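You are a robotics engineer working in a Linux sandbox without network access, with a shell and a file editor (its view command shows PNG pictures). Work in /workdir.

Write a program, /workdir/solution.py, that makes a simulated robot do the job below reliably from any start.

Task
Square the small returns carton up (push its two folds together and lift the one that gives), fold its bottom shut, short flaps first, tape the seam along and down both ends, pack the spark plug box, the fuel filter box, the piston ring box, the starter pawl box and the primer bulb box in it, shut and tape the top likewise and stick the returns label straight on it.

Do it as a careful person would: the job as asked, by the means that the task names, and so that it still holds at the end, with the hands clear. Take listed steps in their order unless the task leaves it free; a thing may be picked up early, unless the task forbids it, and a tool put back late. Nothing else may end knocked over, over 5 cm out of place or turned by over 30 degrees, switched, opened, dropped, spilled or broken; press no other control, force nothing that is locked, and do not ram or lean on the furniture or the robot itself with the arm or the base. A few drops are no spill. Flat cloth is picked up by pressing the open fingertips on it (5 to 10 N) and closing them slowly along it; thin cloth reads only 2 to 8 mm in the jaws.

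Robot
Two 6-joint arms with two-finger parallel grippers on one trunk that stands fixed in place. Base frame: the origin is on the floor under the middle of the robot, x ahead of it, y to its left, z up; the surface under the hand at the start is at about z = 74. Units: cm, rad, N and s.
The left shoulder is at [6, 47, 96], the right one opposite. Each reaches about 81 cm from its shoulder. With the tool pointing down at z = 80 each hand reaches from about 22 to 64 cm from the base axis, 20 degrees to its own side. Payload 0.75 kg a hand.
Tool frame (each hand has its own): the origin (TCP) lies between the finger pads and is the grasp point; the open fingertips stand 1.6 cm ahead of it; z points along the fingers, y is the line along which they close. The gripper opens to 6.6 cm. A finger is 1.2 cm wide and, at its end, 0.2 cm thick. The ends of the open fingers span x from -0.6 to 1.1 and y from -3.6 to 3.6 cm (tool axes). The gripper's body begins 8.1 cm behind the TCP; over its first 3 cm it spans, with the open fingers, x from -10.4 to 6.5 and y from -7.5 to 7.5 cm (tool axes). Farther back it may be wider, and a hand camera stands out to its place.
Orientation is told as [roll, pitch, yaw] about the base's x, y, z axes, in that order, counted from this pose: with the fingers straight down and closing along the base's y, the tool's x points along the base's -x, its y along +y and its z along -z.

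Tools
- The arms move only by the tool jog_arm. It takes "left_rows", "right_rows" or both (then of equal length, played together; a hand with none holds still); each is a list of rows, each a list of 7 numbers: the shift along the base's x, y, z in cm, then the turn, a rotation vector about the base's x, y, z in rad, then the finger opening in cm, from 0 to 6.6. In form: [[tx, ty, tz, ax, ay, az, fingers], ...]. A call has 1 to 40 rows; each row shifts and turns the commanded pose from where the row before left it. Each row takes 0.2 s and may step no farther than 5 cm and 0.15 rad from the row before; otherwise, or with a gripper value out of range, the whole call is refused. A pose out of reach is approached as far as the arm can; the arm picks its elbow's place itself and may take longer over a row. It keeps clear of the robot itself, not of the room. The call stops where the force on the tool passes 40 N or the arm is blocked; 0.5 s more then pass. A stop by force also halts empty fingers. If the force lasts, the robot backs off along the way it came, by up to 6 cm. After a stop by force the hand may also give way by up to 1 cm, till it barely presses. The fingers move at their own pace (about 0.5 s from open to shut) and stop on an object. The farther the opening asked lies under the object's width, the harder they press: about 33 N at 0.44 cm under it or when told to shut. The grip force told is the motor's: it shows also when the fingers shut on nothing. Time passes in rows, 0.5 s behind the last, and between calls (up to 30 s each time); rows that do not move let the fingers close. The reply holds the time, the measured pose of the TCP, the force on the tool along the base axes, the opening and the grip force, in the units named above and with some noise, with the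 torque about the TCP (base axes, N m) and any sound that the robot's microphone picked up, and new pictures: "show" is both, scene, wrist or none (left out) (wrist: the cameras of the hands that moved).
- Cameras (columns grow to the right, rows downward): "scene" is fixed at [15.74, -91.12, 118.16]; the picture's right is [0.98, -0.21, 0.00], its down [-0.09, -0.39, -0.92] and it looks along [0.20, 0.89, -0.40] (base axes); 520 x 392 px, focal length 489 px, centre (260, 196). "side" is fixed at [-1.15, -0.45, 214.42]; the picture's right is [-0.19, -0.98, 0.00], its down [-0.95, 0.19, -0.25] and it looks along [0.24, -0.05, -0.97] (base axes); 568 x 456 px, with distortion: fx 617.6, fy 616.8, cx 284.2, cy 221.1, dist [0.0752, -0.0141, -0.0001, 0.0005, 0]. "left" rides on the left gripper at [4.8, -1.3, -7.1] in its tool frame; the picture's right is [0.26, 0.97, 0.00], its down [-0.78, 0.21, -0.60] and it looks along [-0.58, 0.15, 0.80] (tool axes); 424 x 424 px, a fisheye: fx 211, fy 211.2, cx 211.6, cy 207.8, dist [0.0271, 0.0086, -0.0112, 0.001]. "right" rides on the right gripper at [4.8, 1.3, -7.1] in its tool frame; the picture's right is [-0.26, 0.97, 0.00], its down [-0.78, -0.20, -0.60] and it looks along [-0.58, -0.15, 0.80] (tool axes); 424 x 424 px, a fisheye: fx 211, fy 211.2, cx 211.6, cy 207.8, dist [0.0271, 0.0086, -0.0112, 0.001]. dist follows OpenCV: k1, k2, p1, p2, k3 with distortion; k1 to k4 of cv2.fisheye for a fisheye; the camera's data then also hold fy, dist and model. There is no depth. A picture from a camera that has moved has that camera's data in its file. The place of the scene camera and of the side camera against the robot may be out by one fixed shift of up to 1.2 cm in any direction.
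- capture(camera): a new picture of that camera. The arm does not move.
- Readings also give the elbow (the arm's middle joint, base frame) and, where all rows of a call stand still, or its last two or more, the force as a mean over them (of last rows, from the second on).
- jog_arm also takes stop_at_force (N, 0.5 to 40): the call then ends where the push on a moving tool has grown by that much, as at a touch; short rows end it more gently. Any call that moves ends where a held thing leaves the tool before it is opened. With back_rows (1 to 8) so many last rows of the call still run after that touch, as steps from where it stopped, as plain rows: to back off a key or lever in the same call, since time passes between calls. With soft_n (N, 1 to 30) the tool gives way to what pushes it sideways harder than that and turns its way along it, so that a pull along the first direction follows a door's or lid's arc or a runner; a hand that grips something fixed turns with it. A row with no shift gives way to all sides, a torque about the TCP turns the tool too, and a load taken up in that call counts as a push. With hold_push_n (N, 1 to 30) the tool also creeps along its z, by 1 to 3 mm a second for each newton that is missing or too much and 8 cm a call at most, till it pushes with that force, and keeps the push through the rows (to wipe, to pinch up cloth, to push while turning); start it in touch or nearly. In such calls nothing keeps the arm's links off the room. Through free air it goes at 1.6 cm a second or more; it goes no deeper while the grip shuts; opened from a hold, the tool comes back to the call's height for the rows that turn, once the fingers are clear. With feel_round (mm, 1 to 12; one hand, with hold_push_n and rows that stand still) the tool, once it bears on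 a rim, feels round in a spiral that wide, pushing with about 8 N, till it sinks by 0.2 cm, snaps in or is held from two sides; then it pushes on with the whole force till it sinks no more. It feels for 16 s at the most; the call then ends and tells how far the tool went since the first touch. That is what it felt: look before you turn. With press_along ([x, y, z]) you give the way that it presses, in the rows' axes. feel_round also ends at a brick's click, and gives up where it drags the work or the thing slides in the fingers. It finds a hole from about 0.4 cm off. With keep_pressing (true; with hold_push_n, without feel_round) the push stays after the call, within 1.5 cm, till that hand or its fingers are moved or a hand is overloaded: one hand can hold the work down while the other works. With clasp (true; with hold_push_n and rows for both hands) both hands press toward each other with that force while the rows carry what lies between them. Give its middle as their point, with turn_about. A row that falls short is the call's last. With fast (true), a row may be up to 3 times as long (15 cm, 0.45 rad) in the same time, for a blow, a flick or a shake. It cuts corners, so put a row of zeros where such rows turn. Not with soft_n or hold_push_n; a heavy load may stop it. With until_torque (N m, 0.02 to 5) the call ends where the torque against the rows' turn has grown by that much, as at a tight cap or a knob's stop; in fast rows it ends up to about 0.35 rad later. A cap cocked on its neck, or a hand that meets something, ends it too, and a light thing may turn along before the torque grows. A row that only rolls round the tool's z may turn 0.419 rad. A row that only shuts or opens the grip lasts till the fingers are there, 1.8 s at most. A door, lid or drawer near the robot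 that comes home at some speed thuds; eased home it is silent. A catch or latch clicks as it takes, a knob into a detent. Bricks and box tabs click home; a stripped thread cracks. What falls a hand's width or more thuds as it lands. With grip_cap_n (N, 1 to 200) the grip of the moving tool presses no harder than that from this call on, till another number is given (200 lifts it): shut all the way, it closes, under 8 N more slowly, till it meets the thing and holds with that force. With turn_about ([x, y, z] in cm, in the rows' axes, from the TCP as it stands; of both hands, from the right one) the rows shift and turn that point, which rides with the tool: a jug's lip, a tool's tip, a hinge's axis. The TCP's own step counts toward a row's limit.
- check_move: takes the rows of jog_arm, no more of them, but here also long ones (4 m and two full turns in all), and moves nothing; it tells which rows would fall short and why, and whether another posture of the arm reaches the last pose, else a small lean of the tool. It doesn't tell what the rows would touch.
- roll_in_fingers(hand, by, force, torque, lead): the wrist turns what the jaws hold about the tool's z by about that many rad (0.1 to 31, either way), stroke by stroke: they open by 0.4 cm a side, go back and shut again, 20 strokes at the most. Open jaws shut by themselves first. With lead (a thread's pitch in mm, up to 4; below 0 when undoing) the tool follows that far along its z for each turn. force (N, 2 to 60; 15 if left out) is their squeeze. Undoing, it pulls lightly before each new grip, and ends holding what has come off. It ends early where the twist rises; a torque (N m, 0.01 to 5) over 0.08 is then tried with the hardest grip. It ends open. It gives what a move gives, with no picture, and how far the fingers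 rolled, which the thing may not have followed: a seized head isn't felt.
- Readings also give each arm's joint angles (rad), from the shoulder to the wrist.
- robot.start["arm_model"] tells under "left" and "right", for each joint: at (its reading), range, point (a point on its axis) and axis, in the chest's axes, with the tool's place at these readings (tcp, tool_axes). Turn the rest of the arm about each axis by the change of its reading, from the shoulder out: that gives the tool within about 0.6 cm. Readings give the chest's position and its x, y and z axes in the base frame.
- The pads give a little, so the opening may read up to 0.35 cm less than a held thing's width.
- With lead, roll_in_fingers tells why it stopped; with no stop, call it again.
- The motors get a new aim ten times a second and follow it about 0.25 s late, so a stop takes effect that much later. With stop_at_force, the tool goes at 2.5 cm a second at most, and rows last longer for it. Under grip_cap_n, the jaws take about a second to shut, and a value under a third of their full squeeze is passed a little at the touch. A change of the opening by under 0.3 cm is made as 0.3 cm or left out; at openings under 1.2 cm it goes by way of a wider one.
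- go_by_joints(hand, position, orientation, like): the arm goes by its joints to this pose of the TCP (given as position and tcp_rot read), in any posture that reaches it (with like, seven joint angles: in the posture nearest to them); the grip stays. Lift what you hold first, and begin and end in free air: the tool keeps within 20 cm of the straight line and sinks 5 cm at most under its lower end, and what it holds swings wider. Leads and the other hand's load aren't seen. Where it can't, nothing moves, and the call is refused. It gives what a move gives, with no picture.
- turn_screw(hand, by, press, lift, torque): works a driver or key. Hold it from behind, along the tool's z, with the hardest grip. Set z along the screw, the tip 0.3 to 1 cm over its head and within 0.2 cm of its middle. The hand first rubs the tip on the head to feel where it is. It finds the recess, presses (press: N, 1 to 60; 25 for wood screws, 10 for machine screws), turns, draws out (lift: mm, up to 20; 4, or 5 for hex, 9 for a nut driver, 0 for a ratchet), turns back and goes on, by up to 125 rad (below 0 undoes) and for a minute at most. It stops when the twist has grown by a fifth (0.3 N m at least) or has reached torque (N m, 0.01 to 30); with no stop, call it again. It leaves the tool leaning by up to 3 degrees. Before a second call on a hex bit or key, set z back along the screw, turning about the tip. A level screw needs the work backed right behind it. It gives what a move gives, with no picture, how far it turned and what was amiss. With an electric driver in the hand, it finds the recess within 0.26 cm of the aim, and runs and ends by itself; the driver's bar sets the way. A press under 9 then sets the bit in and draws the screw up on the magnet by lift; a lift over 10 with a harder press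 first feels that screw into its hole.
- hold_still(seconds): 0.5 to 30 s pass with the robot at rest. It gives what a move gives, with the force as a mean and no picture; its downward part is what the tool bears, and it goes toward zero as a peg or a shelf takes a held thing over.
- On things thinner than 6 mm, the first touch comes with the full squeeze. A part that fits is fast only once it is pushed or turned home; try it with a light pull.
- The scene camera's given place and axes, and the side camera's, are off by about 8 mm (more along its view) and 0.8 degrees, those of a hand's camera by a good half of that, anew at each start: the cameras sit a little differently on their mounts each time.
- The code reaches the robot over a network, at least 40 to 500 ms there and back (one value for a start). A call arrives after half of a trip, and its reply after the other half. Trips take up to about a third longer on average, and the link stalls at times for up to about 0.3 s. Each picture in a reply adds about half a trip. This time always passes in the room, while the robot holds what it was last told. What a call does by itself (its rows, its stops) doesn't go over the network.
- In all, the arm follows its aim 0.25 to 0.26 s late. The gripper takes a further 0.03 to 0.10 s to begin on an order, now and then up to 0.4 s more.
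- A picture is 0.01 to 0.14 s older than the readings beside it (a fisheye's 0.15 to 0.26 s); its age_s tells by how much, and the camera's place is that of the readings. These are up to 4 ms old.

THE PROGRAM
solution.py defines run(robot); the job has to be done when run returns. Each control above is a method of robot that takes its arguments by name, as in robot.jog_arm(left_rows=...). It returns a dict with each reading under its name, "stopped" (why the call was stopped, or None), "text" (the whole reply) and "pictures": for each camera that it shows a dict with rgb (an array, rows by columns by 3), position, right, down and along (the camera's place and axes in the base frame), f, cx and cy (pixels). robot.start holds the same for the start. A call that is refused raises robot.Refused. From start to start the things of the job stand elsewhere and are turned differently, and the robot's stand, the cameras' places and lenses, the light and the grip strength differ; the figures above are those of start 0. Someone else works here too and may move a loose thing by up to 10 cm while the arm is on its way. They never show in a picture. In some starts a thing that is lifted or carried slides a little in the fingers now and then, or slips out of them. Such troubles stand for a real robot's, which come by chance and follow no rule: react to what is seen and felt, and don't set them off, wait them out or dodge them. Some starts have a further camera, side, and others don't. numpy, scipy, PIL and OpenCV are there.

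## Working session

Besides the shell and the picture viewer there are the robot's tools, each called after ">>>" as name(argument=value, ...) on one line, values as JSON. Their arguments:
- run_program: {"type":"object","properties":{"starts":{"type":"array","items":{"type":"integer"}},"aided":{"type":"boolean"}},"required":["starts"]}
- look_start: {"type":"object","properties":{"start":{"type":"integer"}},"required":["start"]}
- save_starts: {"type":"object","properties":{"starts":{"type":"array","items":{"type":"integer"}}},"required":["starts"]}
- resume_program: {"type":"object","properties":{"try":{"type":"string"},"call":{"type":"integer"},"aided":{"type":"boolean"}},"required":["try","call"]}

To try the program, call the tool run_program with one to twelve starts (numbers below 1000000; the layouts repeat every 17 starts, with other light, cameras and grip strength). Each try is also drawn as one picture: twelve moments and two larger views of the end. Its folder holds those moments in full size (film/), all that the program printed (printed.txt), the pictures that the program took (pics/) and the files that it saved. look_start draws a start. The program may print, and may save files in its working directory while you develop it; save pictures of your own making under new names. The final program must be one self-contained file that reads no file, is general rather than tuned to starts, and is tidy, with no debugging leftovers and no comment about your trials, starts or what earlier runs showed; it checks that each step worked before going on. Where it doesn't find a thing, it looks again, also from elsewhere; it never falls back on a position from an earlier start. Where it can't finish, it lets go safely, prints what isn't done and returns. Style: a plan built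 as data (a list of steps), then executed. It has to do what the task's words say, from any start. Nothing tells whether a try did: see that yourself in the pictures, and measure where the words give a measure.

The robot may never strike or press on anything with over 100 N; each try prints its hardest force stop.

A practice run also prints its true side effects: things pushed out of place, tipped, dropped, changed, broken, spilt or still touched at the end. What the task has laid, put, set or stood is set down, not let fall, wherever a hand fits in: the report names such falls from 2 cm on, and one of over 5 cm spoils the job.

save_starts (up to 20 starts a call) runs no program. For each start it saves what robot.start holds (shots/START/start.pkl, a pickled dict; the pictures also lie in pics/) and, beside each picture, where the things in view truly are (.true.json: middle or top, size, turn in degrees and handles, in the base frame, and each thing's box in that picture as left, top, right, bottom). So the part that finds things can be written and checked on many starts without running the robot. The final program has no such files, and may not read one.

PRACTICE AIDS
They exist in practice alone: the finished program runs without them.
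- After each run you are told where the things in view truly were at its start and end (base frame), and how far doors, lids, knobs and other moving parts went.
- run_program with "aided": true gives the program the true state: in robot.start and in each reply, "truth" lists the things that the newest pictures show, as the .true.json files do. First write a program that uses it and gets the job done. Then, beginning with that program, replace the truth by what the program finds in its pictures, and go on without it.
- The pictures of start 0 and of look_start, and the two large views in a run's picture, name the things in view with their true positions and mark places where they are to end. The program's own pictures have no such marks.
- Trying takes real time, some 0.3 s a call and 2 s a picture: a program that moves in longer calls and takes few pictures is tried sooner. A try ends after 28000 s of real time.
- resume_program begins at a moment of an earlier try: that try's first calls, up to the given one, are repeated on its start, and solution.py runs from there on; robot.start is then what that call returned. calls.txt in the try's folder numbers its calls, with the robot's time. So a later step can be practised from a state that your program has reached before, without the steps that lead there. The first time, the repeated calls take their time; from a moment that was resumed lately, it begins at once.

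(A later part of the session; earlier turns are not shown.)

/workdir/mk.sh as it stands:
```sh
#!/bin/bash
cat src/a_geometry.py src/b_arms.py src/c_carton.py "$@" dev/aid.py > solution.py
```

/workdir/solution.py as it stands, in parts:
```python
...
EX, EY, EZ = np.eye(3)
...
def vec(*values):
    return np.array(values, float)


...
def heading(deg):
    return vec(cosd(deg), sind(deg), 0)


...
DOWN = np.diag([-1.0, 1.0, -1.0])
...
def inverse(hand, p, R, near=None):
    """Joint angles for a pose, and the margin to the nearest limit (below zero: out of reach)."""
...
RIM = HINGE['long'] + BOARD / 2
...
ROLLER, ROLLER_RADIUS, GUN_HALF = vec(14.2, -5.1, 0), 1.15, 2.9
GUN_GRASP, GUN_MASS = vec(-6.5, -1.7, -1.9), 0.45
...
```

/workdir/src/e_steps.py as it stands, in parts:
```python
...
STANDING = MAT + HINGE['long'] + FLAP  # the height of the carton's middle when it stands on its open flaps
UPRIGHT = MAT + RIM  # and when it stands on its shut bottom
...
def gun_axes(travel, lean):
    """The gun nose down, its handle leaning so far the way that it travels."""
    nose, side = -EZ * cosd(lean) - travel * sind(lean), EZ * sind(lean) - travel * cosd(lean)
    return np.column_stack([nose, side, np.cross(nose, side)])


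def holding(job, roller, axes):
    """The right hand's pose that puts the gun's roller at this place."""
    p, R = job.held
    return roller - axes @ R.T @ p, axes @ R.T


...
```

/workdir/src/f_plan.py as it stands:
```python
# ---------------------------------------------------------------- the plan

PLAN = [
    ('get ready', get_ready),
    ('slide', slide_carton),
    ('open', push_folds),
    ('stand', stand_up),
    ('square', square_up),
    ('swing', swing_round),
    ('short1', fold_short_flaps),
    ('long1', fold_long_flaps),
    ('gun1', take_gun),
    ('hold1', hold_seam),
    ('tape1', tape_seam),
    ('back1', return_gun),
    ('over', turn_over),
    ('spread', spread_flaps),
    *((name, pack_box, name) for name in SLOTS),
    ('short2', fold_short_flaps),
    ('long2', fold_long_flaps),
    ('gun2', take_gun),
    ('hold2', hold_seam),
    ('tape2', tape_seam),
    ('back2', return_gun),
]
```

```bash
cd /workdir && cat src/e_steps.py
```

```text
# ---------------------------------------------------------------- squaring the carton up

PARK = {hand: (vec(27, -30 * SIDE[hand], 103), tool(leaning(heading(35 * SIDE[hand]), 15), x=-heading(35 * SIDE[hand]))) for hand in HANDS}
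STANDING = MAT + HINGE['long'] + FLAP  # the height of the carton's middle when it stands on its open flaps
UPRIGHT = MAT + RIM  # and when it stands on its shut bottom
UPSIDE_DOWN = np.column_stack([EY, EX, -EZ])


class Job:
    """What the robot knows."""

    def __init__(self, robot):
        self.hands = Hands(robot)
        self.eyes = Eyes(self.hands)
        self.carton = None
        self.gun_home = None
        self.held = None

    def place(self):
        """Where on the mat the carton is worked on, and which way its seam runs there: between the board and the table's edge."""
        far = np.interp(self.eyes.mat[0], (36.5, 48.5), (0, 1))
        return vec(35.5 + 5.5 * far, -3.5 + 1.5 * far, 0), 130 + 8 * far

    def look(self):
        self.carton = self.eyes.carton(self.carton)
        return self.carton

    def park(self, *hands):
        self.hands.swing(**{hand: PARK[hand] for hand in hands or HANDS})


def get_ready(job):
    job.eyes.calibrate()
    job.carton = job.eyes.flat_carton()


def slide_carton(job):
    """Both hands press on the flat carton and slide it to the middle of the mat."""
    H, mat = job.hands, job.eyes.mat
    goal = vec(mat[0] - np.interp(mat[0], (36, 48), (0.5, 3)), mat[1] - 1, 0)

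    def on_top(p, yaw, height):
        n = heading(yaw)
        return {h: (vec(*(p - SIDE[h] * 11 * n)[:2], MAT + 1 + height), tool(leaning(SIDE[h] * n, 25), x=-SIDE[h] * n), OPEN) for h in HANDS}

    for attempt in range(4):
        c = job.carton
        yaw = azimuth(c.seam)
        if norm((c.p - goal)[:2]) < 1.5 + 0.3 * attempt and abs(yaw - 90) < 4 + attempt:
            return
        H.swing(**on_top(c.p, yaw, 8))
        H.move(**on_top(c.p, yaw, 1))
        H.move(**on_top(c.p, yaw, -0.5 - 0.2 * attempt), step=0.6, wait=2)
        H.move(**on_top(goal, 90, -0.5 - 0.2 * attempt), step=0.7, turn=0.03, wait=1)
        H.move(**on_top(goal, 90, 8))
        job.look()
    raise Failed('the flat carton does not slide')


def on_short_wall(c, hand, along_wall, lean, press):
    """Open fingertips on a short wall, so far from its front edge, with the tool leaning toward its back edge."""
    middle, out, along, _ = c.wall(hand)
    x = out * sind(lean) - along * cosd(lean)
    return middle + out * (BOARD - press) + along * (along_wall - SHORT / 2) + 0.6 * x, tool(-out * cosd(lean) - along * sind(lean), x=x), OPEN


def askew(c, leans=(4, 4), press=0.3):
    """The hold in which the two hands work the walls against each other."""
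    return {'left': on_short_wall(c, 'left', 3.5, leans[0], press), 'right': on_short_wall(c, 'right', 12.5, leans[1], press)}


def push_folds(job):
    """The left fingertips stop one fold while the right ones push and lift the other, till the carton lies open."""
    H, c = job.hands, job.carton
    n = c.seam
    fold, axes = vec(*(c.p + (LONG + SHORT) / 2 * n)[:2], MAT), np.column_stack([n, EZ, np.cross(n, EZ)])

    def at_folds(angle, shift, radius, gap, lift=0.0):
        left = tool(leaning(-n, np.interp(angle, (15, 50), (26, 35))), x=n)
        right = tool(leaning(n, np.interp(angle, (2, 30, 50), (35, 45, 60))), x=-n)
        wall, out = EZ * sind(angle) - n * cosd(angle), -n * sind(angle) - EZ * cosd(angle)
        edge = fold - (LONG + shift) * n + BOARD * EZ + radius * wall + np.interp(angle, (20, 50), (0, BOARD)) * out
        return {'left': (fold + n * (gap - shift + 0.6 * left[:, 0] @ n) + EZ * (lift - 0.25 - 0.6 * left[2, 0]), left, OPEN),
                'right': (edge + 0.6 * right[:, 0] + EZ * lift, right, OPEN)}

    def lying(angle, shift):
        return Carton(fold - n * (shift + LONG / 2) + BOARD * EZ + SHORT / 2 * (EZ * sind(angle) - n * cosd(angle)), axes, angle)

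    def on_walls(angle, shift, left_at, right_at, left_tilt, right_tilt, press=0.2):
        k = lying(angle, shift)
        return {'left': on_short_wall(k, 'left', left_at, angle - left_tilt, press),
                'right': on_short_wall(k, 'right', right_at, 180 - angle - right_tilt, press)}

    H.move(**at_folds(2, 0, 16, 1, 5))
    H.settle(**at_folds(2, 0, 16, 1, 1.2))
    H.move(**at_folds(2, 0, 16, 1), step=0.5)
    H.move(**at_folds(2, 0, 14.4, -0.5), step=0.4, wait=1)
    H.follow([at_folds(*row) for row in ((8, 0, 14.3, -0.5), (15, 0.2, 14.2, -0.5), (25, 0.8, 14.2, -0.3), (40, 2.5, 14.5, -0.2),
                                         (50, 4, 14.7, -0.2))], step=0.8, wait=1)
    job.carton = lying(50, 4)
    if job.look().angle < 30:
        raise Failed('the fold does not lift')
    H.follow([on_walls(*row) for row in ((50, 4, 1, 14.8, 38, 60), (50, 4, 3.5, 14.8, 42, 62), (65, 5.5, 3.5, 14.8, 50, 70),
                                         (80, 7, 3.5, 14.8, 55, 85), (90, 8, 3.5, 12.5, 60, 85), (100, 8, 3.5, 12.5, 64, 76, 0.3))], step=0.8, wait=1)
    job.carton = lying(100, 8)
    if job.look().angle < 75:
        raise Failed('the carton does not open')
    job.carton = lying(100, 8)


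def standing(middle, angle, tip=90):
    """The carton with its short walls facing the two hands, tipped so far from lying to standing bottom up."""
    return Carton(middle, rot(EY, tip - 90) @ rot(EZ, 90 - angle) @ UPSIDE_DOWN, angle)


def stand_up(job):
    """Lifts the open carton between the hands and stands it on its top flaps."""
    H, c = job.hands, job.carton
    spot = vec(job.place()[0][0] + 1, 0, STANDING + 0.1)
    high = spot + 5 * EZ
    H.follow([askew(Carton(c.p + 3 * EZ, c.R, 100), (36, 4)), askew(standing(high, 100, 0))], step=1.0, turn=0.06, wait=1)
    H.follow([askew(standing(high, 100, tip)) for tip in range(15, 91, 15)] + [askew(standing(spot, 100))], step=1.0, turn=0.08, wait=1)
    job.carton = standing(spot, 100)


def square_up(job):
    """Works the creases past square, so that the carton springs back to it."""
    H, spot = job.hands, job.carton.p
    for goal in (137, 144, 152):
        H.follow([askew(standing(spot, angle)) for angle in (*np.linspace(100, goal, 8), *np.linspace(goal, 90, 8))]
                 + [askew(standing(spot, 90), press=-2.5)], step=1.0, wait=1)
        job.carton = standing(spot, 90)
        if job.look().angle > 83:
            return
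    raise Failed('the carton does not stay square')


# ---------------------------------------------------------------- carrying the carton

def clasp(c, lean, press, pitch=0.0):
    """Fingertips one above the other on each short wall, the tools swung by lean from square to them and pitched down."""
    poses = {}
    for hand in HANDS:
        middle, out, along, _ = c.wall(hand)
        R = rot(c.R[:, 2], -c.up * lean) @ tool(-out, x=-along)
        R = rot(np.cross(EZ, R[:, 2]), pitch) @ R if pitch else R
        poses[hand] = middle + out * (BOARD - press + 0.6 * abs(R[:, 0] @ out) + 1.75 * abs(R[:, 1] @ out)) + 2.0 * c.R[:, 2], R, 3.5
    return poses


def posed(c, middle, seam, roll=0.0):
    """The carton moved to this middle, with its seam turned this way and rolled so far about it."""
    return Carton(middle, rot(heading(seam), roll) @ rot(EZ, seam - azimuth(c.seam)) @ c.R, c.angle)


def lean_for(seam):
    return 0.8 * (seam - 90)


def take_carton(job):
    H, c = job.hands, job.carton
    lean = lean_for(azimuth(c.seam))
    H.settle(**clasp(c, lean, -2.5))
    H.move(**clasp(c, lean, 0.6), step=0.6, wait=1)


def leave_carton(job, c, pitch=0.0):
    H, lean = job.hands, lean_for(azimuth(c.seam))
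    H.move(**clasp(c, lean, -1.5, pitch), step=0.7)
    H.shift(**{hand: 6 * c.wall(hand)[1] - 4 * H[hand].aim[1][:, 2] + 14 * EZ for hand in HANDS})
    job.park()
    job.carton = c


def swing_round(job):
    """Carries the standing carton to the place where both hands and the tape gun reach all of it."""
    c, (spot, seam) = job.carton, job.place()
    spot, start = spot + STANDING * EZ, azimuth(c.seam)
    take_carton(job)
    path = [posed(c, c.p + (spot - c.p) * t + EZ, start + (seam - start) * t) for t in np.linspace(0, 1, 7)] + [posed(c, spot, seam)]
    job.hands.follow([clasp(k, lean_for(azimuth(k.seam)), 0.6) for k in path], step=1.0, turn=0.05, wait=1)
    leave_carton(job, path[-1])
    job.look()


def turn_over(job):
    """Lifts the carton, rolls it over about its seam and sets it down on its taped bottom."""
    H, c, (spot, seam) = job.hands, job.carton, job.place()
    start, high = azimuth(c.seam), vec(spot[0], 0, STANDING + 4.5)
    job.hands.swing(**{hand: (p + 14 * EZ + 3 * c.wall(hand)[1], R, grip) for hand, (p, R, grip) in clasp(c, lean_for(start), -2.5).items()})
    take_carton(job)
    path = [posed(c, c.p + 1.5 * EZ + (high - c.p - 1.5 * EZ) * t, start + (90 - start) * t) for t in np.linspace(0, 1, 6)]
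    path += [posed(c, high, 90, -roll) for roll in range(15, 181, 15)]
    low = spot + (UPRIGHT + 3.5) * EZ
    path += [posed(c, high + (low - high) * t, 90 + (seam - 90) * t, 180) for t in np.linspace(0.2, 1, 5)]
    down = posed(c, spot + (UPRIGHT - 0.1) * EZ, seam, 180)
    H.follow([clasp(k, lean_for(azimuth(k.seam)), 0.6) for k in path] + [clasp(down, lean_for(seam), 0.6, 14)], step=1.0, turn=0.07, wait=1)
    leave_carton(job, down, 14)
    job.look()


# ---------------------------------------------------------------- the flaps

def fold_short_flaps(job):
    """Folds both short flaps well past shut and holds them there, so that they stay shut."""
    H = job.hands

    def on_flaps(angle, off=0.0):
        poses = {}
        for hand in HANDS:
            (hinge, way, normal), (_, out, along, _) = c.flap(hand, c.up, angle), c.wall(hand)
            away = along * np.sign(along @ c.across)
            R = tool(leaning(-out, np.interp(angle, (0, 60, 90, 150), (35, 22, 22, 2))) + 0.15 * away, x=-away)
            poses[hand] = *within_reach(hand, hinge + way * 3.7 + normal * (0.35 + off) + away * 1.5, R), 0
        return poses

    for goal in (155, 160, 165):
        c = job.carton
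        start = min(c.flaps[hand, c.up] for hand in HANDS)
        H.swing(**{hand: (*within_reach(hand, p + 7 * EZ, R), 0) for hand, (p, R, _) in on_flaps(start, 2.5).items()})
        H.settle(**on_flaps(start, 2.5))
        H.follow([on_flaps(angle) for angle in np.linspace(start, goal, 16)], step=1.0, wait=1)
        H.call('hold_still', seconds=30)
        H.follow([on_flaps(angle) for angle in np.linspace(goal, 60, 6)], step=1.5)
        H.move(**{hand: within_reach(hand, H[hand].aim[0] + 8 * EZ, H[hand].aim[1]) for hand in HANDS})
        job.park()
        c.flaps.update({(hand, c.up): 90 for hand in HANDS})
        c = job.look()
        if min(c.flaps[hand, c.up] for hand in HANDS) > 87:
            return
    raise Failed('the short flaps do not stay shut')


def on_long_flaps(c, angle, off, tilt, inside=False):
    """Shut fingers on the outside, or the inside, of both long flaps."""
    poses = {}
    for hand in HANDS:
        wall = c.long_wall(hand)
        (hinge, way, normal), out = c.flap(wall, c.up, angle), c.wall(wall)[1]
        R = tool(leaning(-out, tilt), x=-out if inside else out)
        side = -1 if inside else 1
        poses[hand] = *within_reach(hand, hinge + way * 5.2 + side * normal * (BOARD / 2 + off + 0.6 * abs(R[:, 0] @ normal)), R), 0
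    return poses


def fold_long_flaps(job):
    """Folds both long flaps down on the short ones; they spring back about half way."""
    H = job.hands
    for goal in (92, 97, 102):
        c = job.carton
        walls = [c.long_wall(hand) for hand in HANDS]
        start = min(c.flaps[wall, c.up] for wall in walls)
        tilt = lambda angle: np.interp(angle, (-30, 0, 90), (62, 48, 40))
        H.swing(**{hand: (*within_reach(hand, p + 6 * EZ, R), 0) for hand, (p, R, _) in on_long_flaps(c, start, 4, tilt(start)).items()})
        H.settle(**on_long_flaps(c, start, 1.5, tilt(start)))
        H.follow([on_long_flaps(c, angle, 0, tilt(angle)) for angle in np.linspace(start, goal, 12)], step=1.0, wait=1)
        H.call('hold_still', seconds=30)
        H.follow([on_long_flaps(c, angle, 0, tilt(angle)) for angle in np.linspace(goal, 25, 5)], step=1.5)
        H.move(**{hand: within_reach(hand, H[hand].aim[0] + 6 * EZ, H[hand].aim[1]) for hand in HANDS})
        job.park()
        c.flaps.update({(wall, c.up): 52 for wall in walls})
        c = job.look()
        if min(c.flaps[wall, c.up] for wall in walls) > 42:
            return
    raise Failed('the long flaps do not fold')


def spread_flaps(job):
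    """Bends the long top flaps outward, to make room for a hand in the carton."""
    H, c = job.hands, job.carton
    H.swing(**{hand: (*within_reach(hand, p + 6 * EZ, R), 0) for hand, (p, R, _) in on_long_flaps(c, 0, 1.5, 22, True).items()})
    H.settle(**on_long_flaps(c, 0, 1.5, 22, True))
    H.follow([on_long_flaps(c, angle, 0, 22, True) for angle in np.linspace(0, -60, 7)], step=1.0, wait=1)
    H.follow([on_long_flaps(c, angle, 0.5, 22, True) for angle in (-35, -10)], step=1.5)
    H.move(**{hand: within_reach(hand, H[hand].aim[0] + 8 * EZ, H[hand].aim[1]) for hand in HANDS})
    job.park()
    c.flaps.update({(c.long_wall(hand), 1): -28 for hand in HANDS})
    job.look()


# ---------------------------------------------------------------- taping

def gun_axes(travel, lean):
    """The gun nose down, its handle leaning so far the way that it travels."""
    nose, side = -EZ * cosd(lean) - travel * sind(lean), EZ * sind(lean) - travel * cosd(lean)
    return np.column_stack([nose, side, np.cross(nose, side)])


def holding(job, roller, axes):
    """The right hand's pose that puts the gun's roller at this place."""
    p, R = job.held
    return roller - axes @ R.T @ p, axes @ R.T


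def rearing(job, share):
    """The gun on its way from lying at its place to standing on its nose, which rests on the table all the while."""
    p, G = job.gun_home
    rim = p + G @ (ROLLER - GUN_HALF * EZ)
    G = between((rim, G), (rim, gun_axes(heading(165), 40)), share)[1]
    return holding(job, vec(rim[0], rim[1], TABLE + ROLLER_RADIUS * norm(G[:2, 2])) + GUN_HALF * G[:, 2], G)


def gun_aloft(job):
    p, G = job.gun_home
    nose = p + G @ ROLLER
    return holding(job, vec(min(nose[0] - 8, 58), nose[1] + 2, 84), gun_axes(heading(150), 5))


def take_gun(job):
    H = job.hands
    job.gun_home = p, G = job.eyes.gun()
    at, R = p + G @ GUN_GRASP, G @ DOWN
    H.swing(right=(at + 14 * EZ, R, 4.6))
    H.settle(right=(at + 5 * EZ,))
    H.settle(right=(at,), step=1.5)
    H.move(right=(at, R, 0), wait=4)
    job.held = R.T @ (p + G @ ROLLER - at), R.T @ G
    H['right'].load = GUN_MASS / 2, job.held[0] * 0.45
    H.move(right=[rearing(job, share) for share in np.linspace(0.1, 1, 10)], step=1.5, turn=0.06, wait=1)
    H['right'].load = GUN_MASS, job.held[0] * 0.45
    H.settle(right=gun_aloft(job), step=2, turn=0.06, tolerance=0.3)
    job.held = job.eyes.held_gun(job.held)


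def return_gun(job):
    H = job.hands
    H.settle(right=gun_aloft(job), step=2.5, turn=0.08, tolerance=0.3)
    job.held = job.eyes.held_gun(job.held)
    p, R = rearing(job, 1)
    H.move(right=(p + 2 * EZ, R), step=2, turn=0.06)
    H.move(right=(p, R), step=0.6)
    H['right'].load = GUN_MASS / 2, job.held[0] * 0.45
    H.move(right=[rearing(job, share) for share in np.linspace(0.9, 0, 10)], step=1.5, turn=0.06, wait=1)
    H['right'].load = EMPTY
    H.move(right=(None, None, 4.6), wait=3)
    H.shift(right=14 * EZ)
    job.park('right')


def hold_seam(job):
    """The left fingertips press both long flaps shut, toward the seam's near end."""
    H, c = job.hands, job.carton
    R = tool(leaning(-c.seam, 25), x=c.seam)
    at = c.top + 7 * c.seam + 0.25 * EZ
    H.swing(left=(at + 9 * EZ, R, OPEN))
    H.settle(left=(at + 6.5 * EZ,))
    H.move(left=(at - 2.2 * EZ,), step=0.8, wait=1)


def hold_beside_seam(job):
    """The left hand makes way for the gun, and presses the carton down on the far flap."""
    H, c = job.hands, job.carton
    at, R = within_reach('left', c.top + 5.5 * c.across + 0.4 * EZ, tool(leaning(-c.across, 45), x=c.across))
    H.shift(left=5 * EZ, step=0.8)
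    H.move(left=[(H['left'].aim[0] + 12 * c.across,), within_reach('left', at + 3 * EZ + 3 * c.across, R), (at + 1.5 * EZ, R)])
    H.move(left=(at - 2.3 * EZ,), step=0.8, wait=1)


class Roller:
    """Steers the gun's roller in the seam's plane: s along the seam from its middle, h above the carton's top."""

    def __init__(self, job):
        self.job, self.hands, self.top, self.seam = job, job.hands, job.carton.top, job.carton.seam
        self.snug = job.hands['right'].opening

    def pose(self, s, h, lean):
        return holding(self.job, self.top + s * self.seam + h * EZ, gun_axes(self.seam, lean))

    def where(self):
        p, R = self.hands['right'].pose
        d = p + R @ self.job.held[0] - self.top
        return vec(d @ self.seam, d[2])

    def go(self, *points, step=0.5):
        self.hands.move(right=[self.pose(*point) for point in points], step=step, turn=0.05, wait=1)
        return self.where()

    def stick(self, point_at, depths):
        """Presses deeper and deeper till the tape is heard to come off the roll; tells the depth that is enough."""
        self.hands.heard('rip')
        for depth in depths:
            self.go(point_at(depth))
            if self.hands.heard('rip'):
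                break
        return depth

    def turn_wrist(self, s, h, lean, like):
        """Takes the wrist through its straight position into its other posture, while the roller hovers."""
        arm = self.hands['right']
        start, goal = arm.q, inverse('right', *self.pose(s, h, lean), vec(*arm.q[:3], *like))[0]
        roller, middle, side = self.top + s * self.seam + h * EZ, (start + goal)[3:] / 2, 0.06 * np.sign(start[4])
        keys = [start[3:], vec(middle[0], arm.offset[4] + side, middle[2]), vec(middle[0], arm.offset[4] - side, middle[2]), goal[3:]]
        wrists = [a + (b - a) * (i + 1) / n for a, b, n in zip(keys, keys[1:], (10, 1, 10)) for i in range(n)]

        def miss(base, wrist):
            p, R = forward('right', vec(*base, *wrist))
            return p + R @ self.job.held[0] - roller

        self.hands.play({'right': [(vec(*least_squares(miss, start[:3], args=(wrist,)).x, *wrist), 0) for wrist in wrists]}, 1)


def tape_seam(job):
    """Rolls the tape up the far end, along the seam and down the near end, and cuts it off."""
    H, roller = job.hands, Roller(job)
    end, r = LONG / 2 + BOARD, ROLLER_RADIUS
    H.move(right=roller.pose(-end - 6, 0, -35), step=2, turn=0.06)
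    H.settle(right=roller.pose(-end - 3, -4.6, -56), step=1.5, turn=0.06, tolerance=0.3)
    s = -end - r + 0.2 + roller.stick(lambda depth: (-end - r + depth, -4.6, -56), np.arange(0.6, 3.1, 0.4))
    h, at = -2.2, roller.go((s, -2.2, -60))
    while at[1] < 1.2 and h < 3.5:
        h += min(1.5, 1.6 - at[1])
        at = roller.go((min(s, -end + 0.3) if at[1] > -1.5 else s, h, -60 if at[1] < -1 else -48))
    s = -end + 0.8 + np.clip(15 * (H['right'].opening - roller.snug), 0, 1.5)
    roller.go((s, 2.4, -30))
    h = r - 0.5 - roller.stick(lambda depth: (s, r - depth, -20), np.arange(1.2, 3.3, 0.5))
    roller.go((-8, h, -10), (-4, h, -4))
    roller.go((0, h, 0))
    hold_beside_seam(job)
    roller.go((0, 3, 0))
    roller.go((-4, 3, -3))
    roller.turn_wrist(-1, 3, 22, (0, -0.4, 2.6))
    roller.go((-1.5, 2, 22), (-1.5, h, 22))
    roller.go((4, h - 0.2, 26))
    roller.go((9.5, h - 0.2, 32))
    roller.go((10.5, h, 35), (end + r, -0.6, 48))
    roller.go((end + r + 0.5, -0.6, 76))
    s = end + r - 0.3 - roller.stick(lambda depth: (end + r - depth, -0.6, 76), np.arange(1.0, 4.6, 0.5))
    roller.go((s, -2.7, 73))
    roller.go((s - 0.3, -4.6, 69))
    H.heard('snap')
    roller.go((end + r, -4.6, 50), (end + r + 2, -3, 40), (end + r + 4, 4, 35), (4, 9, 28), step=1.5)
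    H.shift(left=5 * EZ, step=1.0)
    H.shift(left=10 * job.carton.across + 5 * EZ + vec(-8, 6, 0))
    job.park('left')
    roller.go((-1, 6, 22), step=1.5)
    roller.turn_wrist(-4, 6, -3, (2.5, 0.4, 0.5))
    roller.go((-14, 8, -10), step=2.5)


# ---------------------------------------------------------------- packing

TILT = 24  # of the tool about its closing line while it packs, so that its cameras clear the carton
# For each box: the hand that packs it, and its place along the seam and away from that hand's long wall.
SLOTS = {'piston ring box': ('right', -5.3, 4.2), 'starter pawl box': ('right', 5.0, 3.8), 'primer bulb box': ('right', 0.0, 4.7),
         'fuel filter box': ('left', -3.3, 3.2), 'spark plug box': ('left', 1.3, 2.5)}


def pack_box(job, name):
    H, c = job.hands, job.carton
    hand, s, t = SLOTS[name]
    p, axes, size = job.eyes.box(name)
    depth = min(1.9, size[2] - 0.55)
    far = SIDE[hand] * c.across
    options = []
    for way in (axes[:, 0], -axes[:, 0]):
        R = tool(leaning(way, TILT), x=-way)
        at = p + (size[2] / 2 - depth) * EZ + way * max(0, 4.2 - t) * 0.7
        options.append((min(inverse(hand, at, R)[1], 0.3) - abs(wrap(azimuth(way) - azimuth(far))) / 2000, at, R, way))
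    _, at, R, way = max(options, key=lambda option: option[0])
    wide = min(OPEN, size[1] + 2.0)
    H.swing(**{hand: (*within_reach(hand, at + 10 * EZ, R), wide)})
    H.settle(**{hand: (at + 3.5 * EZ, R)})
    H.settle(**{hand: (at, R)}, step=1.2)
    H.move(**{hand: (at, R, 0)}, wait=4)
    inside = R.T @ (p - at)
    H.move(**{hand: within_reach(hand, at + 20 * EZ, R)})
    roll = rot(np.cross(c.seam, EZ), 3.3 * s)
    R = roll @ tool(leaning(far, TILT), x=-far)
    rest = vec(*c.p[:2], MAT + 2 * BOARD + size[2] / 2 + abs(sind(3.3 * s)) * size[1] / 2 + 0.3) + s * c.seam + t * far
    at = rest - R @ inside
    H.swing(**{hand: within_reach(hand, at - 21 * R[:, 2], R)})
    H.settle(**{hand: within_reach(hand, at - 12 * R[:, 2], R)})
    H.move(**{hand: (at, R)}, step=1.2, wait=1)
    H.move(**{hand: (at, R, min(OPEN, size[1] + 0.9))}, wait=3)
    H.move(**{hand: [within_reach(hand, at - k * R[:, 2], R) for k in (6, 12, 21)]}, step=2)
    job.park(hand)
    job.look()
```

```bash
cd /workdir && ./mk.sh dev/truth_eyes.py src/e_steps.py src/f_plan.py && cat > t20.py <<'EOF'
import numpy as np, solution as S
from solution import *
np.set_printoptions(precision=2, suppress=True, linewidth=200)
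class J: pass
job=J(); job.held=(vec(-22.4,-3.6,-2.8), DOWN.T@np.eye(3))
# nominal held
G=np.eye(3); at=G@GUN_GRASP; R=G@DOWN
job.held=(R.T@(G@ROLLER-at), R.T@G)
print(job.held)
for matx in (36.5,42,48.5):
  far=np.interp(matx,(36.5,48.5),(0,1)); spot=vec(35.5+5.5*far,-3.5+1.5*far,0); az=130+8*far
  for z in (STANDING,UPRIGHT):
    top=spot+(z+RIM)*EZ; seam=heading(az)
    print('matx',matx,'top',top,'az',az)
    for s in (-12.5,-10,-8,-6,-4,-2,0,4,9,12.5):
        out=[]
        for lean in (-30,-20,-10,0,10,20,30):
            p,R=holding(job,top+s*seam+1*EZ,gun_axes(seam,lean))
            q,m=inverse('right',p,R)
            out.append('%5.2f %4.2f %5.2f'%(q[3],q[4],q[5]))
        print('%5.1f'%s,' | '.join(out))
EOF
python t20.py
```

```text
(array([-20.7,  -3.4,  -1.9]), array([[-1.,  0.,  0.],
       [ 0.,  1.,  0.],
       [ 0.,  0., -1.]]))
matx 36.5 top [35.5  -3.5  91.98] az 130.0
-12.5  2.56 0.67  1.00 |  2.65 0.58  0.77 |  2.80 0.50  0.48 |  3.03 0.45  0.10 | -2.99 0.44 -0.32 | -2.74 0.48 -0.71 | -2.57 0.55 -1.03
-10.0  2.67 0.65  0.91 |  2.78 0.56  0.66 |  2.97 0.48  0.33 | -3.07 0.45 -0.06 | -2.81 0.46 -0.48 | -2.59 0.51 -0.84 | -2.45 0.58 -1.13
 -8.0  2.77 0.63  0.83 |  2.90 0.54  0.56 |  3.10 0.48  0.21 | -2.92 0.46 -0.20 | -2.67 0.48 -0.60 | -2.49 0.54 -0.93 | -2.36 0.61 -1.20
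 -6.0  2.87 0.62  0.74 |  3.03 0.53  0.45 | -3.04 0.48  0.08 | -2.78 0.47 -0.32 | -2.56 0.50 -0.70 | -2.39 0.57 -1.01 | -2.29 0.64 -1.27
 -4.0  2.98 0.61  0.65 | -3.13 0.53  0.34 | -2.90 0.49 -0.04 | -2.66 0.49 -0.43 | -2.45 0.53 -0.79 | -2.31 0.60 -1.09 | -2.22 0.67 -1.32
 -2.0  3.10 0.60  0.56 | -3.00 0.53  0.23 | -2.77 0.51 -0.15 | -2.54 0.52 -0.53 | -2.36 0.57 -0.87 | -2.24 0.63 -1.15 | -2.16 0.70 -1.38
  0.0 -3.07 0.60  0.47 | -2.88 0.54  0.12 | -2.65 0.53 -0.26 | -2.44 0.55 -0.62 | -2.28 0.60 -0.94 | -2.17 0.66 -1.20 | -2.10 0.73 -1.42
  4.0 -2.85 0.62  0.28 | -2.65 0.58 -0.07 | -2.45 0.58 -0.43 | -2.28 0.61 -0.77 | -2.15 0.66 -1.05 | -2.06 0.72 -1.30 | -2.01 0.78 -1.51
  9.0 -2.60 0.66  0.08 | -2.42 0.64 -0.26 | -2.25 0.65 -0.60 | -2.12 0.69 -0.90 | -2.02 0.74 -1.17 | -1.95 0.79 -1.41 | -1.90 0.84 -1.62
 12.5 -2.46 0.70 -0.03 | -2.29 0.69 -0.37 | -2.15 0.70 -0.69 | -2.03 0.74 -0.98 | -1.94 0.78 -1.25 | -1.88 0.83 -1.48 | -1.83 0.88 -1.70
matx 36.5 top [35.5  -3.5  84.61] az 130.0
-12.5  2.68 0.89  0.82 |  2.78 0.81  0.61 |  2.90 0.75  0.35 |  3.06 0.71  0.06 | -3.04 0.70 -0.25 | -2.87 0.72 -0.56 | -2.72 0.77 -0.83
-10.0  2.78 0.88  0.76 |  2.88 0.80  0.53 |  3.02 0.74  0.26 | -3.09 0.71 -0.04 | -2.91 0.71 -0.35 | -2.75 0.74 -0.64 | -2.62 0.79 -0.91
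 -8.0  2.86 0.87  0.71 |  2.97 0.80  0.47 |  3.12 0.74  0.19 | -2.99 0.71 -0.11 | -2.82 0.72 -0.42 | -2.67 0.75 -0.71 | -2.55 0.80 -0.96
 -6.0  2.94 0.87  0.65 |  3.06 0.79  0.41 | -3.07 0.74  0.12 | -2.90 0.72 -0.18 | -2.73 0.73 -0.49 | -2.59 0.77 -0.77 | -2.48 0.82 -1.02
 -4.0  3.02 0.87  0.60 | -3.13 0.79  0.34 | -2.98 0.74  0.05 | -2.80 0.73 -0.26 | -2.64 0.74 -0.56 | -2.51 0.78 -0.83 | -2.41 0.83 -1.07
 -2.0  3.11 0.86  0.55 | -3.04 0.79  0.28 | -2.88 0.75 -0.02 | -2.72 0.74 -0.32 | -2.56 0.76 -0.62 | -2.44 0.80 -0.88 | -2.35 0.85 -1.12
  0.0 -3.09 0.86  0.49 | -2.95 0.80  0.22 | -2.79 0.76 -0.08 | -2.63 0.76 -0.39 | -2.49 0.78 -0.67 | -2.37 0.82 -0.93 | -2.29 0.86 -1.16
  4.0 -2.92 0.87  0.38 | -2.78 0.81  0.10 | -2.63 0.79 -0.21 | -2.48 0.79 -0.50 | -2.35 0.81 -0.78 | -2.25 0.85 -1.03 | -2.18 0.89 -1.26
  9.0 -2.72 0.89  0.25 | -2.59 0.84 -0.04 | -2.44 0.82 -0.34 | -2.31 0.83 -0.63 | -2.21 0.85 -0.90 | -2.12 0.89 -1.15 | -2.06 0.92 -1.37
 12.5 -2.60 0.90  0.16 | -2.46 0.86 -0.13 | -2.33 0.85 -0.43 | -2.21 0.86 -0.72 | -2.12 0.88 -0.98 | -2.04 0.91 -1.23 | -1.98 0.94 -1.46
matx 42 top [38.02 -2.81 91.98] az 133.66666666666666
-12.5  2.40 0.68  1.14 |  2.46 0.60  0.94 |  2.57 0.52  0.69 |  2.73 0.46  0.37 |  2.97 0.42 -0.01 | -3.06 0.43 -0.42 | -2.85 0.48 -0.79
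-10.0  2.50 0.65  1.06 |  2.57 0.57  0.84 |  2.70 0.49  0.57 |  2.89 0.44  0.22 | -3.14 0.42 -0.18 | -2.89 0.44 -0.58 | -2.70 0.50 -0.92
 -8.0  2.58 0.63  0.99 |  2.67 0.55  0.76 |  2.82 0.48  0.47 |  3.03 0.43  0.10 | -2.99 0.42 -0.31 | -2.76 0.46 -0.69 | -2.59 0.52 -1.01
 -6.0  2.67 0.62  0.92 |  2.77 0.53  0.67 |  2.94 0.47  0.35 | -3.11 0.43 -0.03 | -2.86 0.43 -0.44 | -2.64 0.48 -0.80 | -2.49 0.54 -1.10
 -4.0  2.76 0.60  0.84 |  2.89 0.52  0.57 |  3.07 0.46  0.24 | -2.97 0.43 -0.16 | -2.73 0.45 -0.55 | -2.53 0.50 -0.90 | -2.41 0.57 -1.18
 -2.0  2.86 0.59  0.76 |  3.00 0.51  0.47 | -3.08 0.46  0.12 | -2.83 0.44 -0.28 | -2.61 0.47 -0.66 | -2.44 0.52 -0.98 | -2.33 0.59 -1.25
  0.0  2.97 0.58  0.67 |  3.12 0.51  0.37 | -2.95 0.47 -0.00 | -2.71 0.46 -0.39 | -2.50 0.49 -0.76 | -2.35 0.55 -1.06 | -2.25 0.62 -1.31
  4.0 -3.10 0.58  0.49 | -2.92 0.52  0.16 | -2.70 0.49 -0.22 | -2.49 0.51 -0.59 | -2.32 0.55 -0.92 | -2.20 0.61 -1.19 | -2.13 0.67 -1.42
  9.0 -2.84 0.59  0.27 | -2.65 0.55 -0.08 | -2.45 0.55 -0.44 | -2.28 0.58 -0.78 | -2.15 0.62 -1.07 | -2.05 0.68 -1.33 | -2.00 0.73 -1.55
 12.5 -2.67 0.62  0.13 | -2.49 0.59 -0.22 | -2.31 0.59 -0.56 | -2.16 0.63 -0.88 | -2.05 0.67 -1.16 | -1.97 0.72 -1.41 | -1.91 0.77 -1.63
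matx 42 top [38.02 -2.81 84.61] az 133.66666666666666
-12.5  2.55 0.85  0.94 |  2.62 0.79  0.73 |  2.72 0.73  0.49 |  2.86 0.69  0.22 |  3.02 0.67 -0.08 | -3.09 0.68 -0.39 | -2.93 0.71 -0.68
-10.0  2.63 0.84  0.88 |  2.71 0.78  0.66 |  2.83 0.72  0.41 |  2.98 0.68  0.13 | -3.14 0.66 -0.18 | -2.97 0.68 -0.48 | -2.83 0.72 -0.76
 -8.0  2.70 0.84  0.83 |  2.79 0.77  0.60 |  2.92 0.71  0.35 |  3.07 0.67  0.06 | -3.04 0.67 -0.25 | -2.88 0.69 -0.55 | -2.74 0.73 -0.83
 -6.0  2.78 0.83  0.78 |  2.87 0.76  0.55 |  3.00 0.71  0.28 | -3.12 0.67 -0.02 | -2.95 0.67 -0.33 | -2.79 0.70 -0.62 | -2.66 0.74 -0.89
 -4.0  2.85 0.83  0.72 |  2.96 0.76  0.48 |  3.09 0.70  0.21 | -3.03 0.68 -0.09 | -2.86 0.68 -0.40 | -2.71 0.71 -0.69 | -2.59 0.75 -0.95
 -2.0  2.93 0.82  0.67 |  3.04 0.75  0.42 | -3.10 0.70  0.14 | -2.93 0.68 -0.16 | -2.77 0.69 -0.47 | -2.63 0.72 -0.75 | -2.52 0.77 -1.00
  0.0  3.01 0.82  0.61 |  3.13 0.75  0.36 | -3.01 0.71  0.07 | -2.84 0.69 -0.23 | -2.69 0.70 -0.53 | -2.55 0.73 -0.81 | -2.45 0.78 -1.06
  4.0 -3.11 0.82  0.50 | -2.98 0.76  0.23 | -2.83 0.72 -0.06 | -2.67 0.71 -0.37 | -2.53 0.73 -0.66 | -2.41 0.76 -0.93 | -2.32 0.81 -1.16
  9.0 -2.91 0.82  0.37 | -2.78 0.77  0.08 | -2.63 0.74 -0.22 | -2.48 0.74 -0.52 | -2.36 0.76 -0.80 | -2.26 0.80 -1.06 | -2.18 0.84 -1.29
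 12.5 -2.78 0.83  0.27 | -2.64 0.79 -0.02 | -2.50 0.77 -0.32 | -2.37 0.77 -0.61 | -2.25 0.79 -0.89 | -2.16 0.82 -1.14 | -2.09 0.86 -1.38
matx 48.5 top [41.   -2.   91.98] az 138.0
-12.5  2.22 0.68  1.32 |  2.25 0.61  1.14 |  2.32 0.55  0.92 |  2.43 0.48  0.65 |  2.61 0.44  0.32 |  2.83 0.42 -0.06 |  3.07 0.43 -0.46
-10.0  2.30 0.66  1.25 |  2.34 0.59  1.06 |  2.42 0.52  0.83 |  2.56 0.46  0.54 |  2.75 0.41  0.18 |  3.00 0.41 -0.22 | -3.05 0.43 -0.60
 -8.0  2.37 0.64  1.19 |  2.42 0.56  0.99 |  2.51 0.49  0.74 |  2.67 0.44  0.44 |  2.88 0.40  0.06 |  3.13 0.40 -0.34 | -2.93 0.44 -0.72
 -6.0  2.44 0.62  1.13 |  2.50 0.54  0.92 |  2.61 0.47  0.65 |  2.79 0.42  0.33 |  3.02 0.39 -0.06 | -3.01 0.40 -0.47 | -2.81 0.45 -0.83
 -4.0  2.52 0.60  1.06 |  2.59 0.53  0.84 |  2.72 0.46  0.56 |  2.92 0.41  0.21 | -3.12 0.39 -0.19 | -2.88 0.41 -0.59 | -2.69 0.47 -0.93
 -2.0  2.60 0.59  0.99 |  2.69 0.51  0.75 |  2.84 0.44  0.45 |  3.05 0.40  0.08 | -2.98 0.40 -0.32 | -2.75 0.43 -0.71 | -2.59 0.48 -1.02
  0.0  2.69 0.57  0.91 |  2.80 0.50  0.66 |  2.96 0.43  0.34 | -3.09 0.40 -0.04 | -2.85 0.40 -0.45 | -2.64 0.44 -0.81 | -2.49 0.50 -1.11
  4.0  2.88 0.55  0.75 |  3.02 0.48  0.46 | -3.06 0.43  0.10 | -2.83 0.42 -0.29 | -2.60 0.44 -0.67 | -2.43 0.49 -1.00 | -2.32 0.55 -1.26
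  9.0  3.14 0.54  0.53 | -2.97 0.48  0.20 | -2.76 0.45 -0.18 | -2.54 0.46 -0.56 | -2.36 0.50 -0.90 | -2.23 0.55 -1.18 | -2.15 0.61 -1.42
 12.5 -2.96 0.55  0.37 | -2.78 0.50  0.02 | -2.57 0.48 -0.35 | -2.37 0.50 -0.71 | -2.22 0.54 -1.02 | -2.11 0.60 -1.29 | -2.04 0.65 -1.52
matx 48.5 top [41.   -2.   84.61] az 138.0
-12.5  2.38 0.81  1.10 |  2.44 0.76  0.90 |  2.52 0.71  0.67 |  2.63 0.67  0.41 |  2.77 0.64  0.12 |  2.93 0.64 -0.18 |  3.09 0.66 -0.48
-10.0  2.46 0.81  1.04 |  2.52 0.75  0.83 |  2.61 0.70  0.60 |  2.73 0.66  0.33 |  2.88 0.63  0.04 |  3.05 0.63 -0.27 | -3.08 0.66 -0.57
 -8.0  2.52 0.80  0.99 |  2.59 0.74  0.78 |  2.69 0.69  0.54 |  2.82 0.65  0.26 |  2.97 0.63 -0.04 |  3.14 0.63 -0.34 | -3.00 0.67 -0.64
 -6.0  2.59 0.79  0.93 |  2.66 0.73  0.72 |  2.77 0.68  0.47 |  2.90 0.64  0.19 |  3.06 0.62 -0.11 | -3.06 0.63 -0.42 | -2.91 0.67 -0.71
 -4.0  2.65 0.79  0.88 |  2.74 0.72  0.66 |  2.85 0.67  0.41 |  2.99 0.63  0.12 | -3.13 0.62 -0.19 | -2.97 0.64 -0.49 | -2.83 0.68 -0.77
 -2.0  2.73 0.78  0.83 |  2.81 0.72  0.60 |  2.93 0.67  0.34 |  3.08 0.63  0.05 | -3.04 0.62 -0.26 | -2.88 0.64 -0.56 | -2.75 0.68 -0.84
  0.0  2.80 0.78  0.77 |  2.89 0.71  0.54 |  3.02 0.66  0.27 | -3.11 0.63 -0.03 | -2.95 0.63 -0.33 | -2.79 0.65 -0.63 | -2.67 0.69 -0.90
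  4.0  2.95 0.77  0.66 |  3.06 0.71  0.41 | -3.09 0.66  0.13 | -2.93 0.64 -0.17 | -2.77 0.64 -0.48 | -2.63 0.67 -0.76 | -2.52 0.71 -1.02
  9.0  3.14 0.77  0.52 | -3.02 0.71  0.26 | -2.87 0.67 -0.04 | -2.72 0.66 -0.34 | -2.57 0.67 -0.64 | -2.45 0.70 -0.92 | -2.35 0.74 -1.16
 12.5 -3.01 0.77  0.43 | -2.88 0.71  0.15 | -2.73 0.68 -0.15 | -2.58 0.68 -0.46 | -2.44 0.69 -0.75 | -2.33 0.73 -1.02 | -2.25 0.76 -1.26
```

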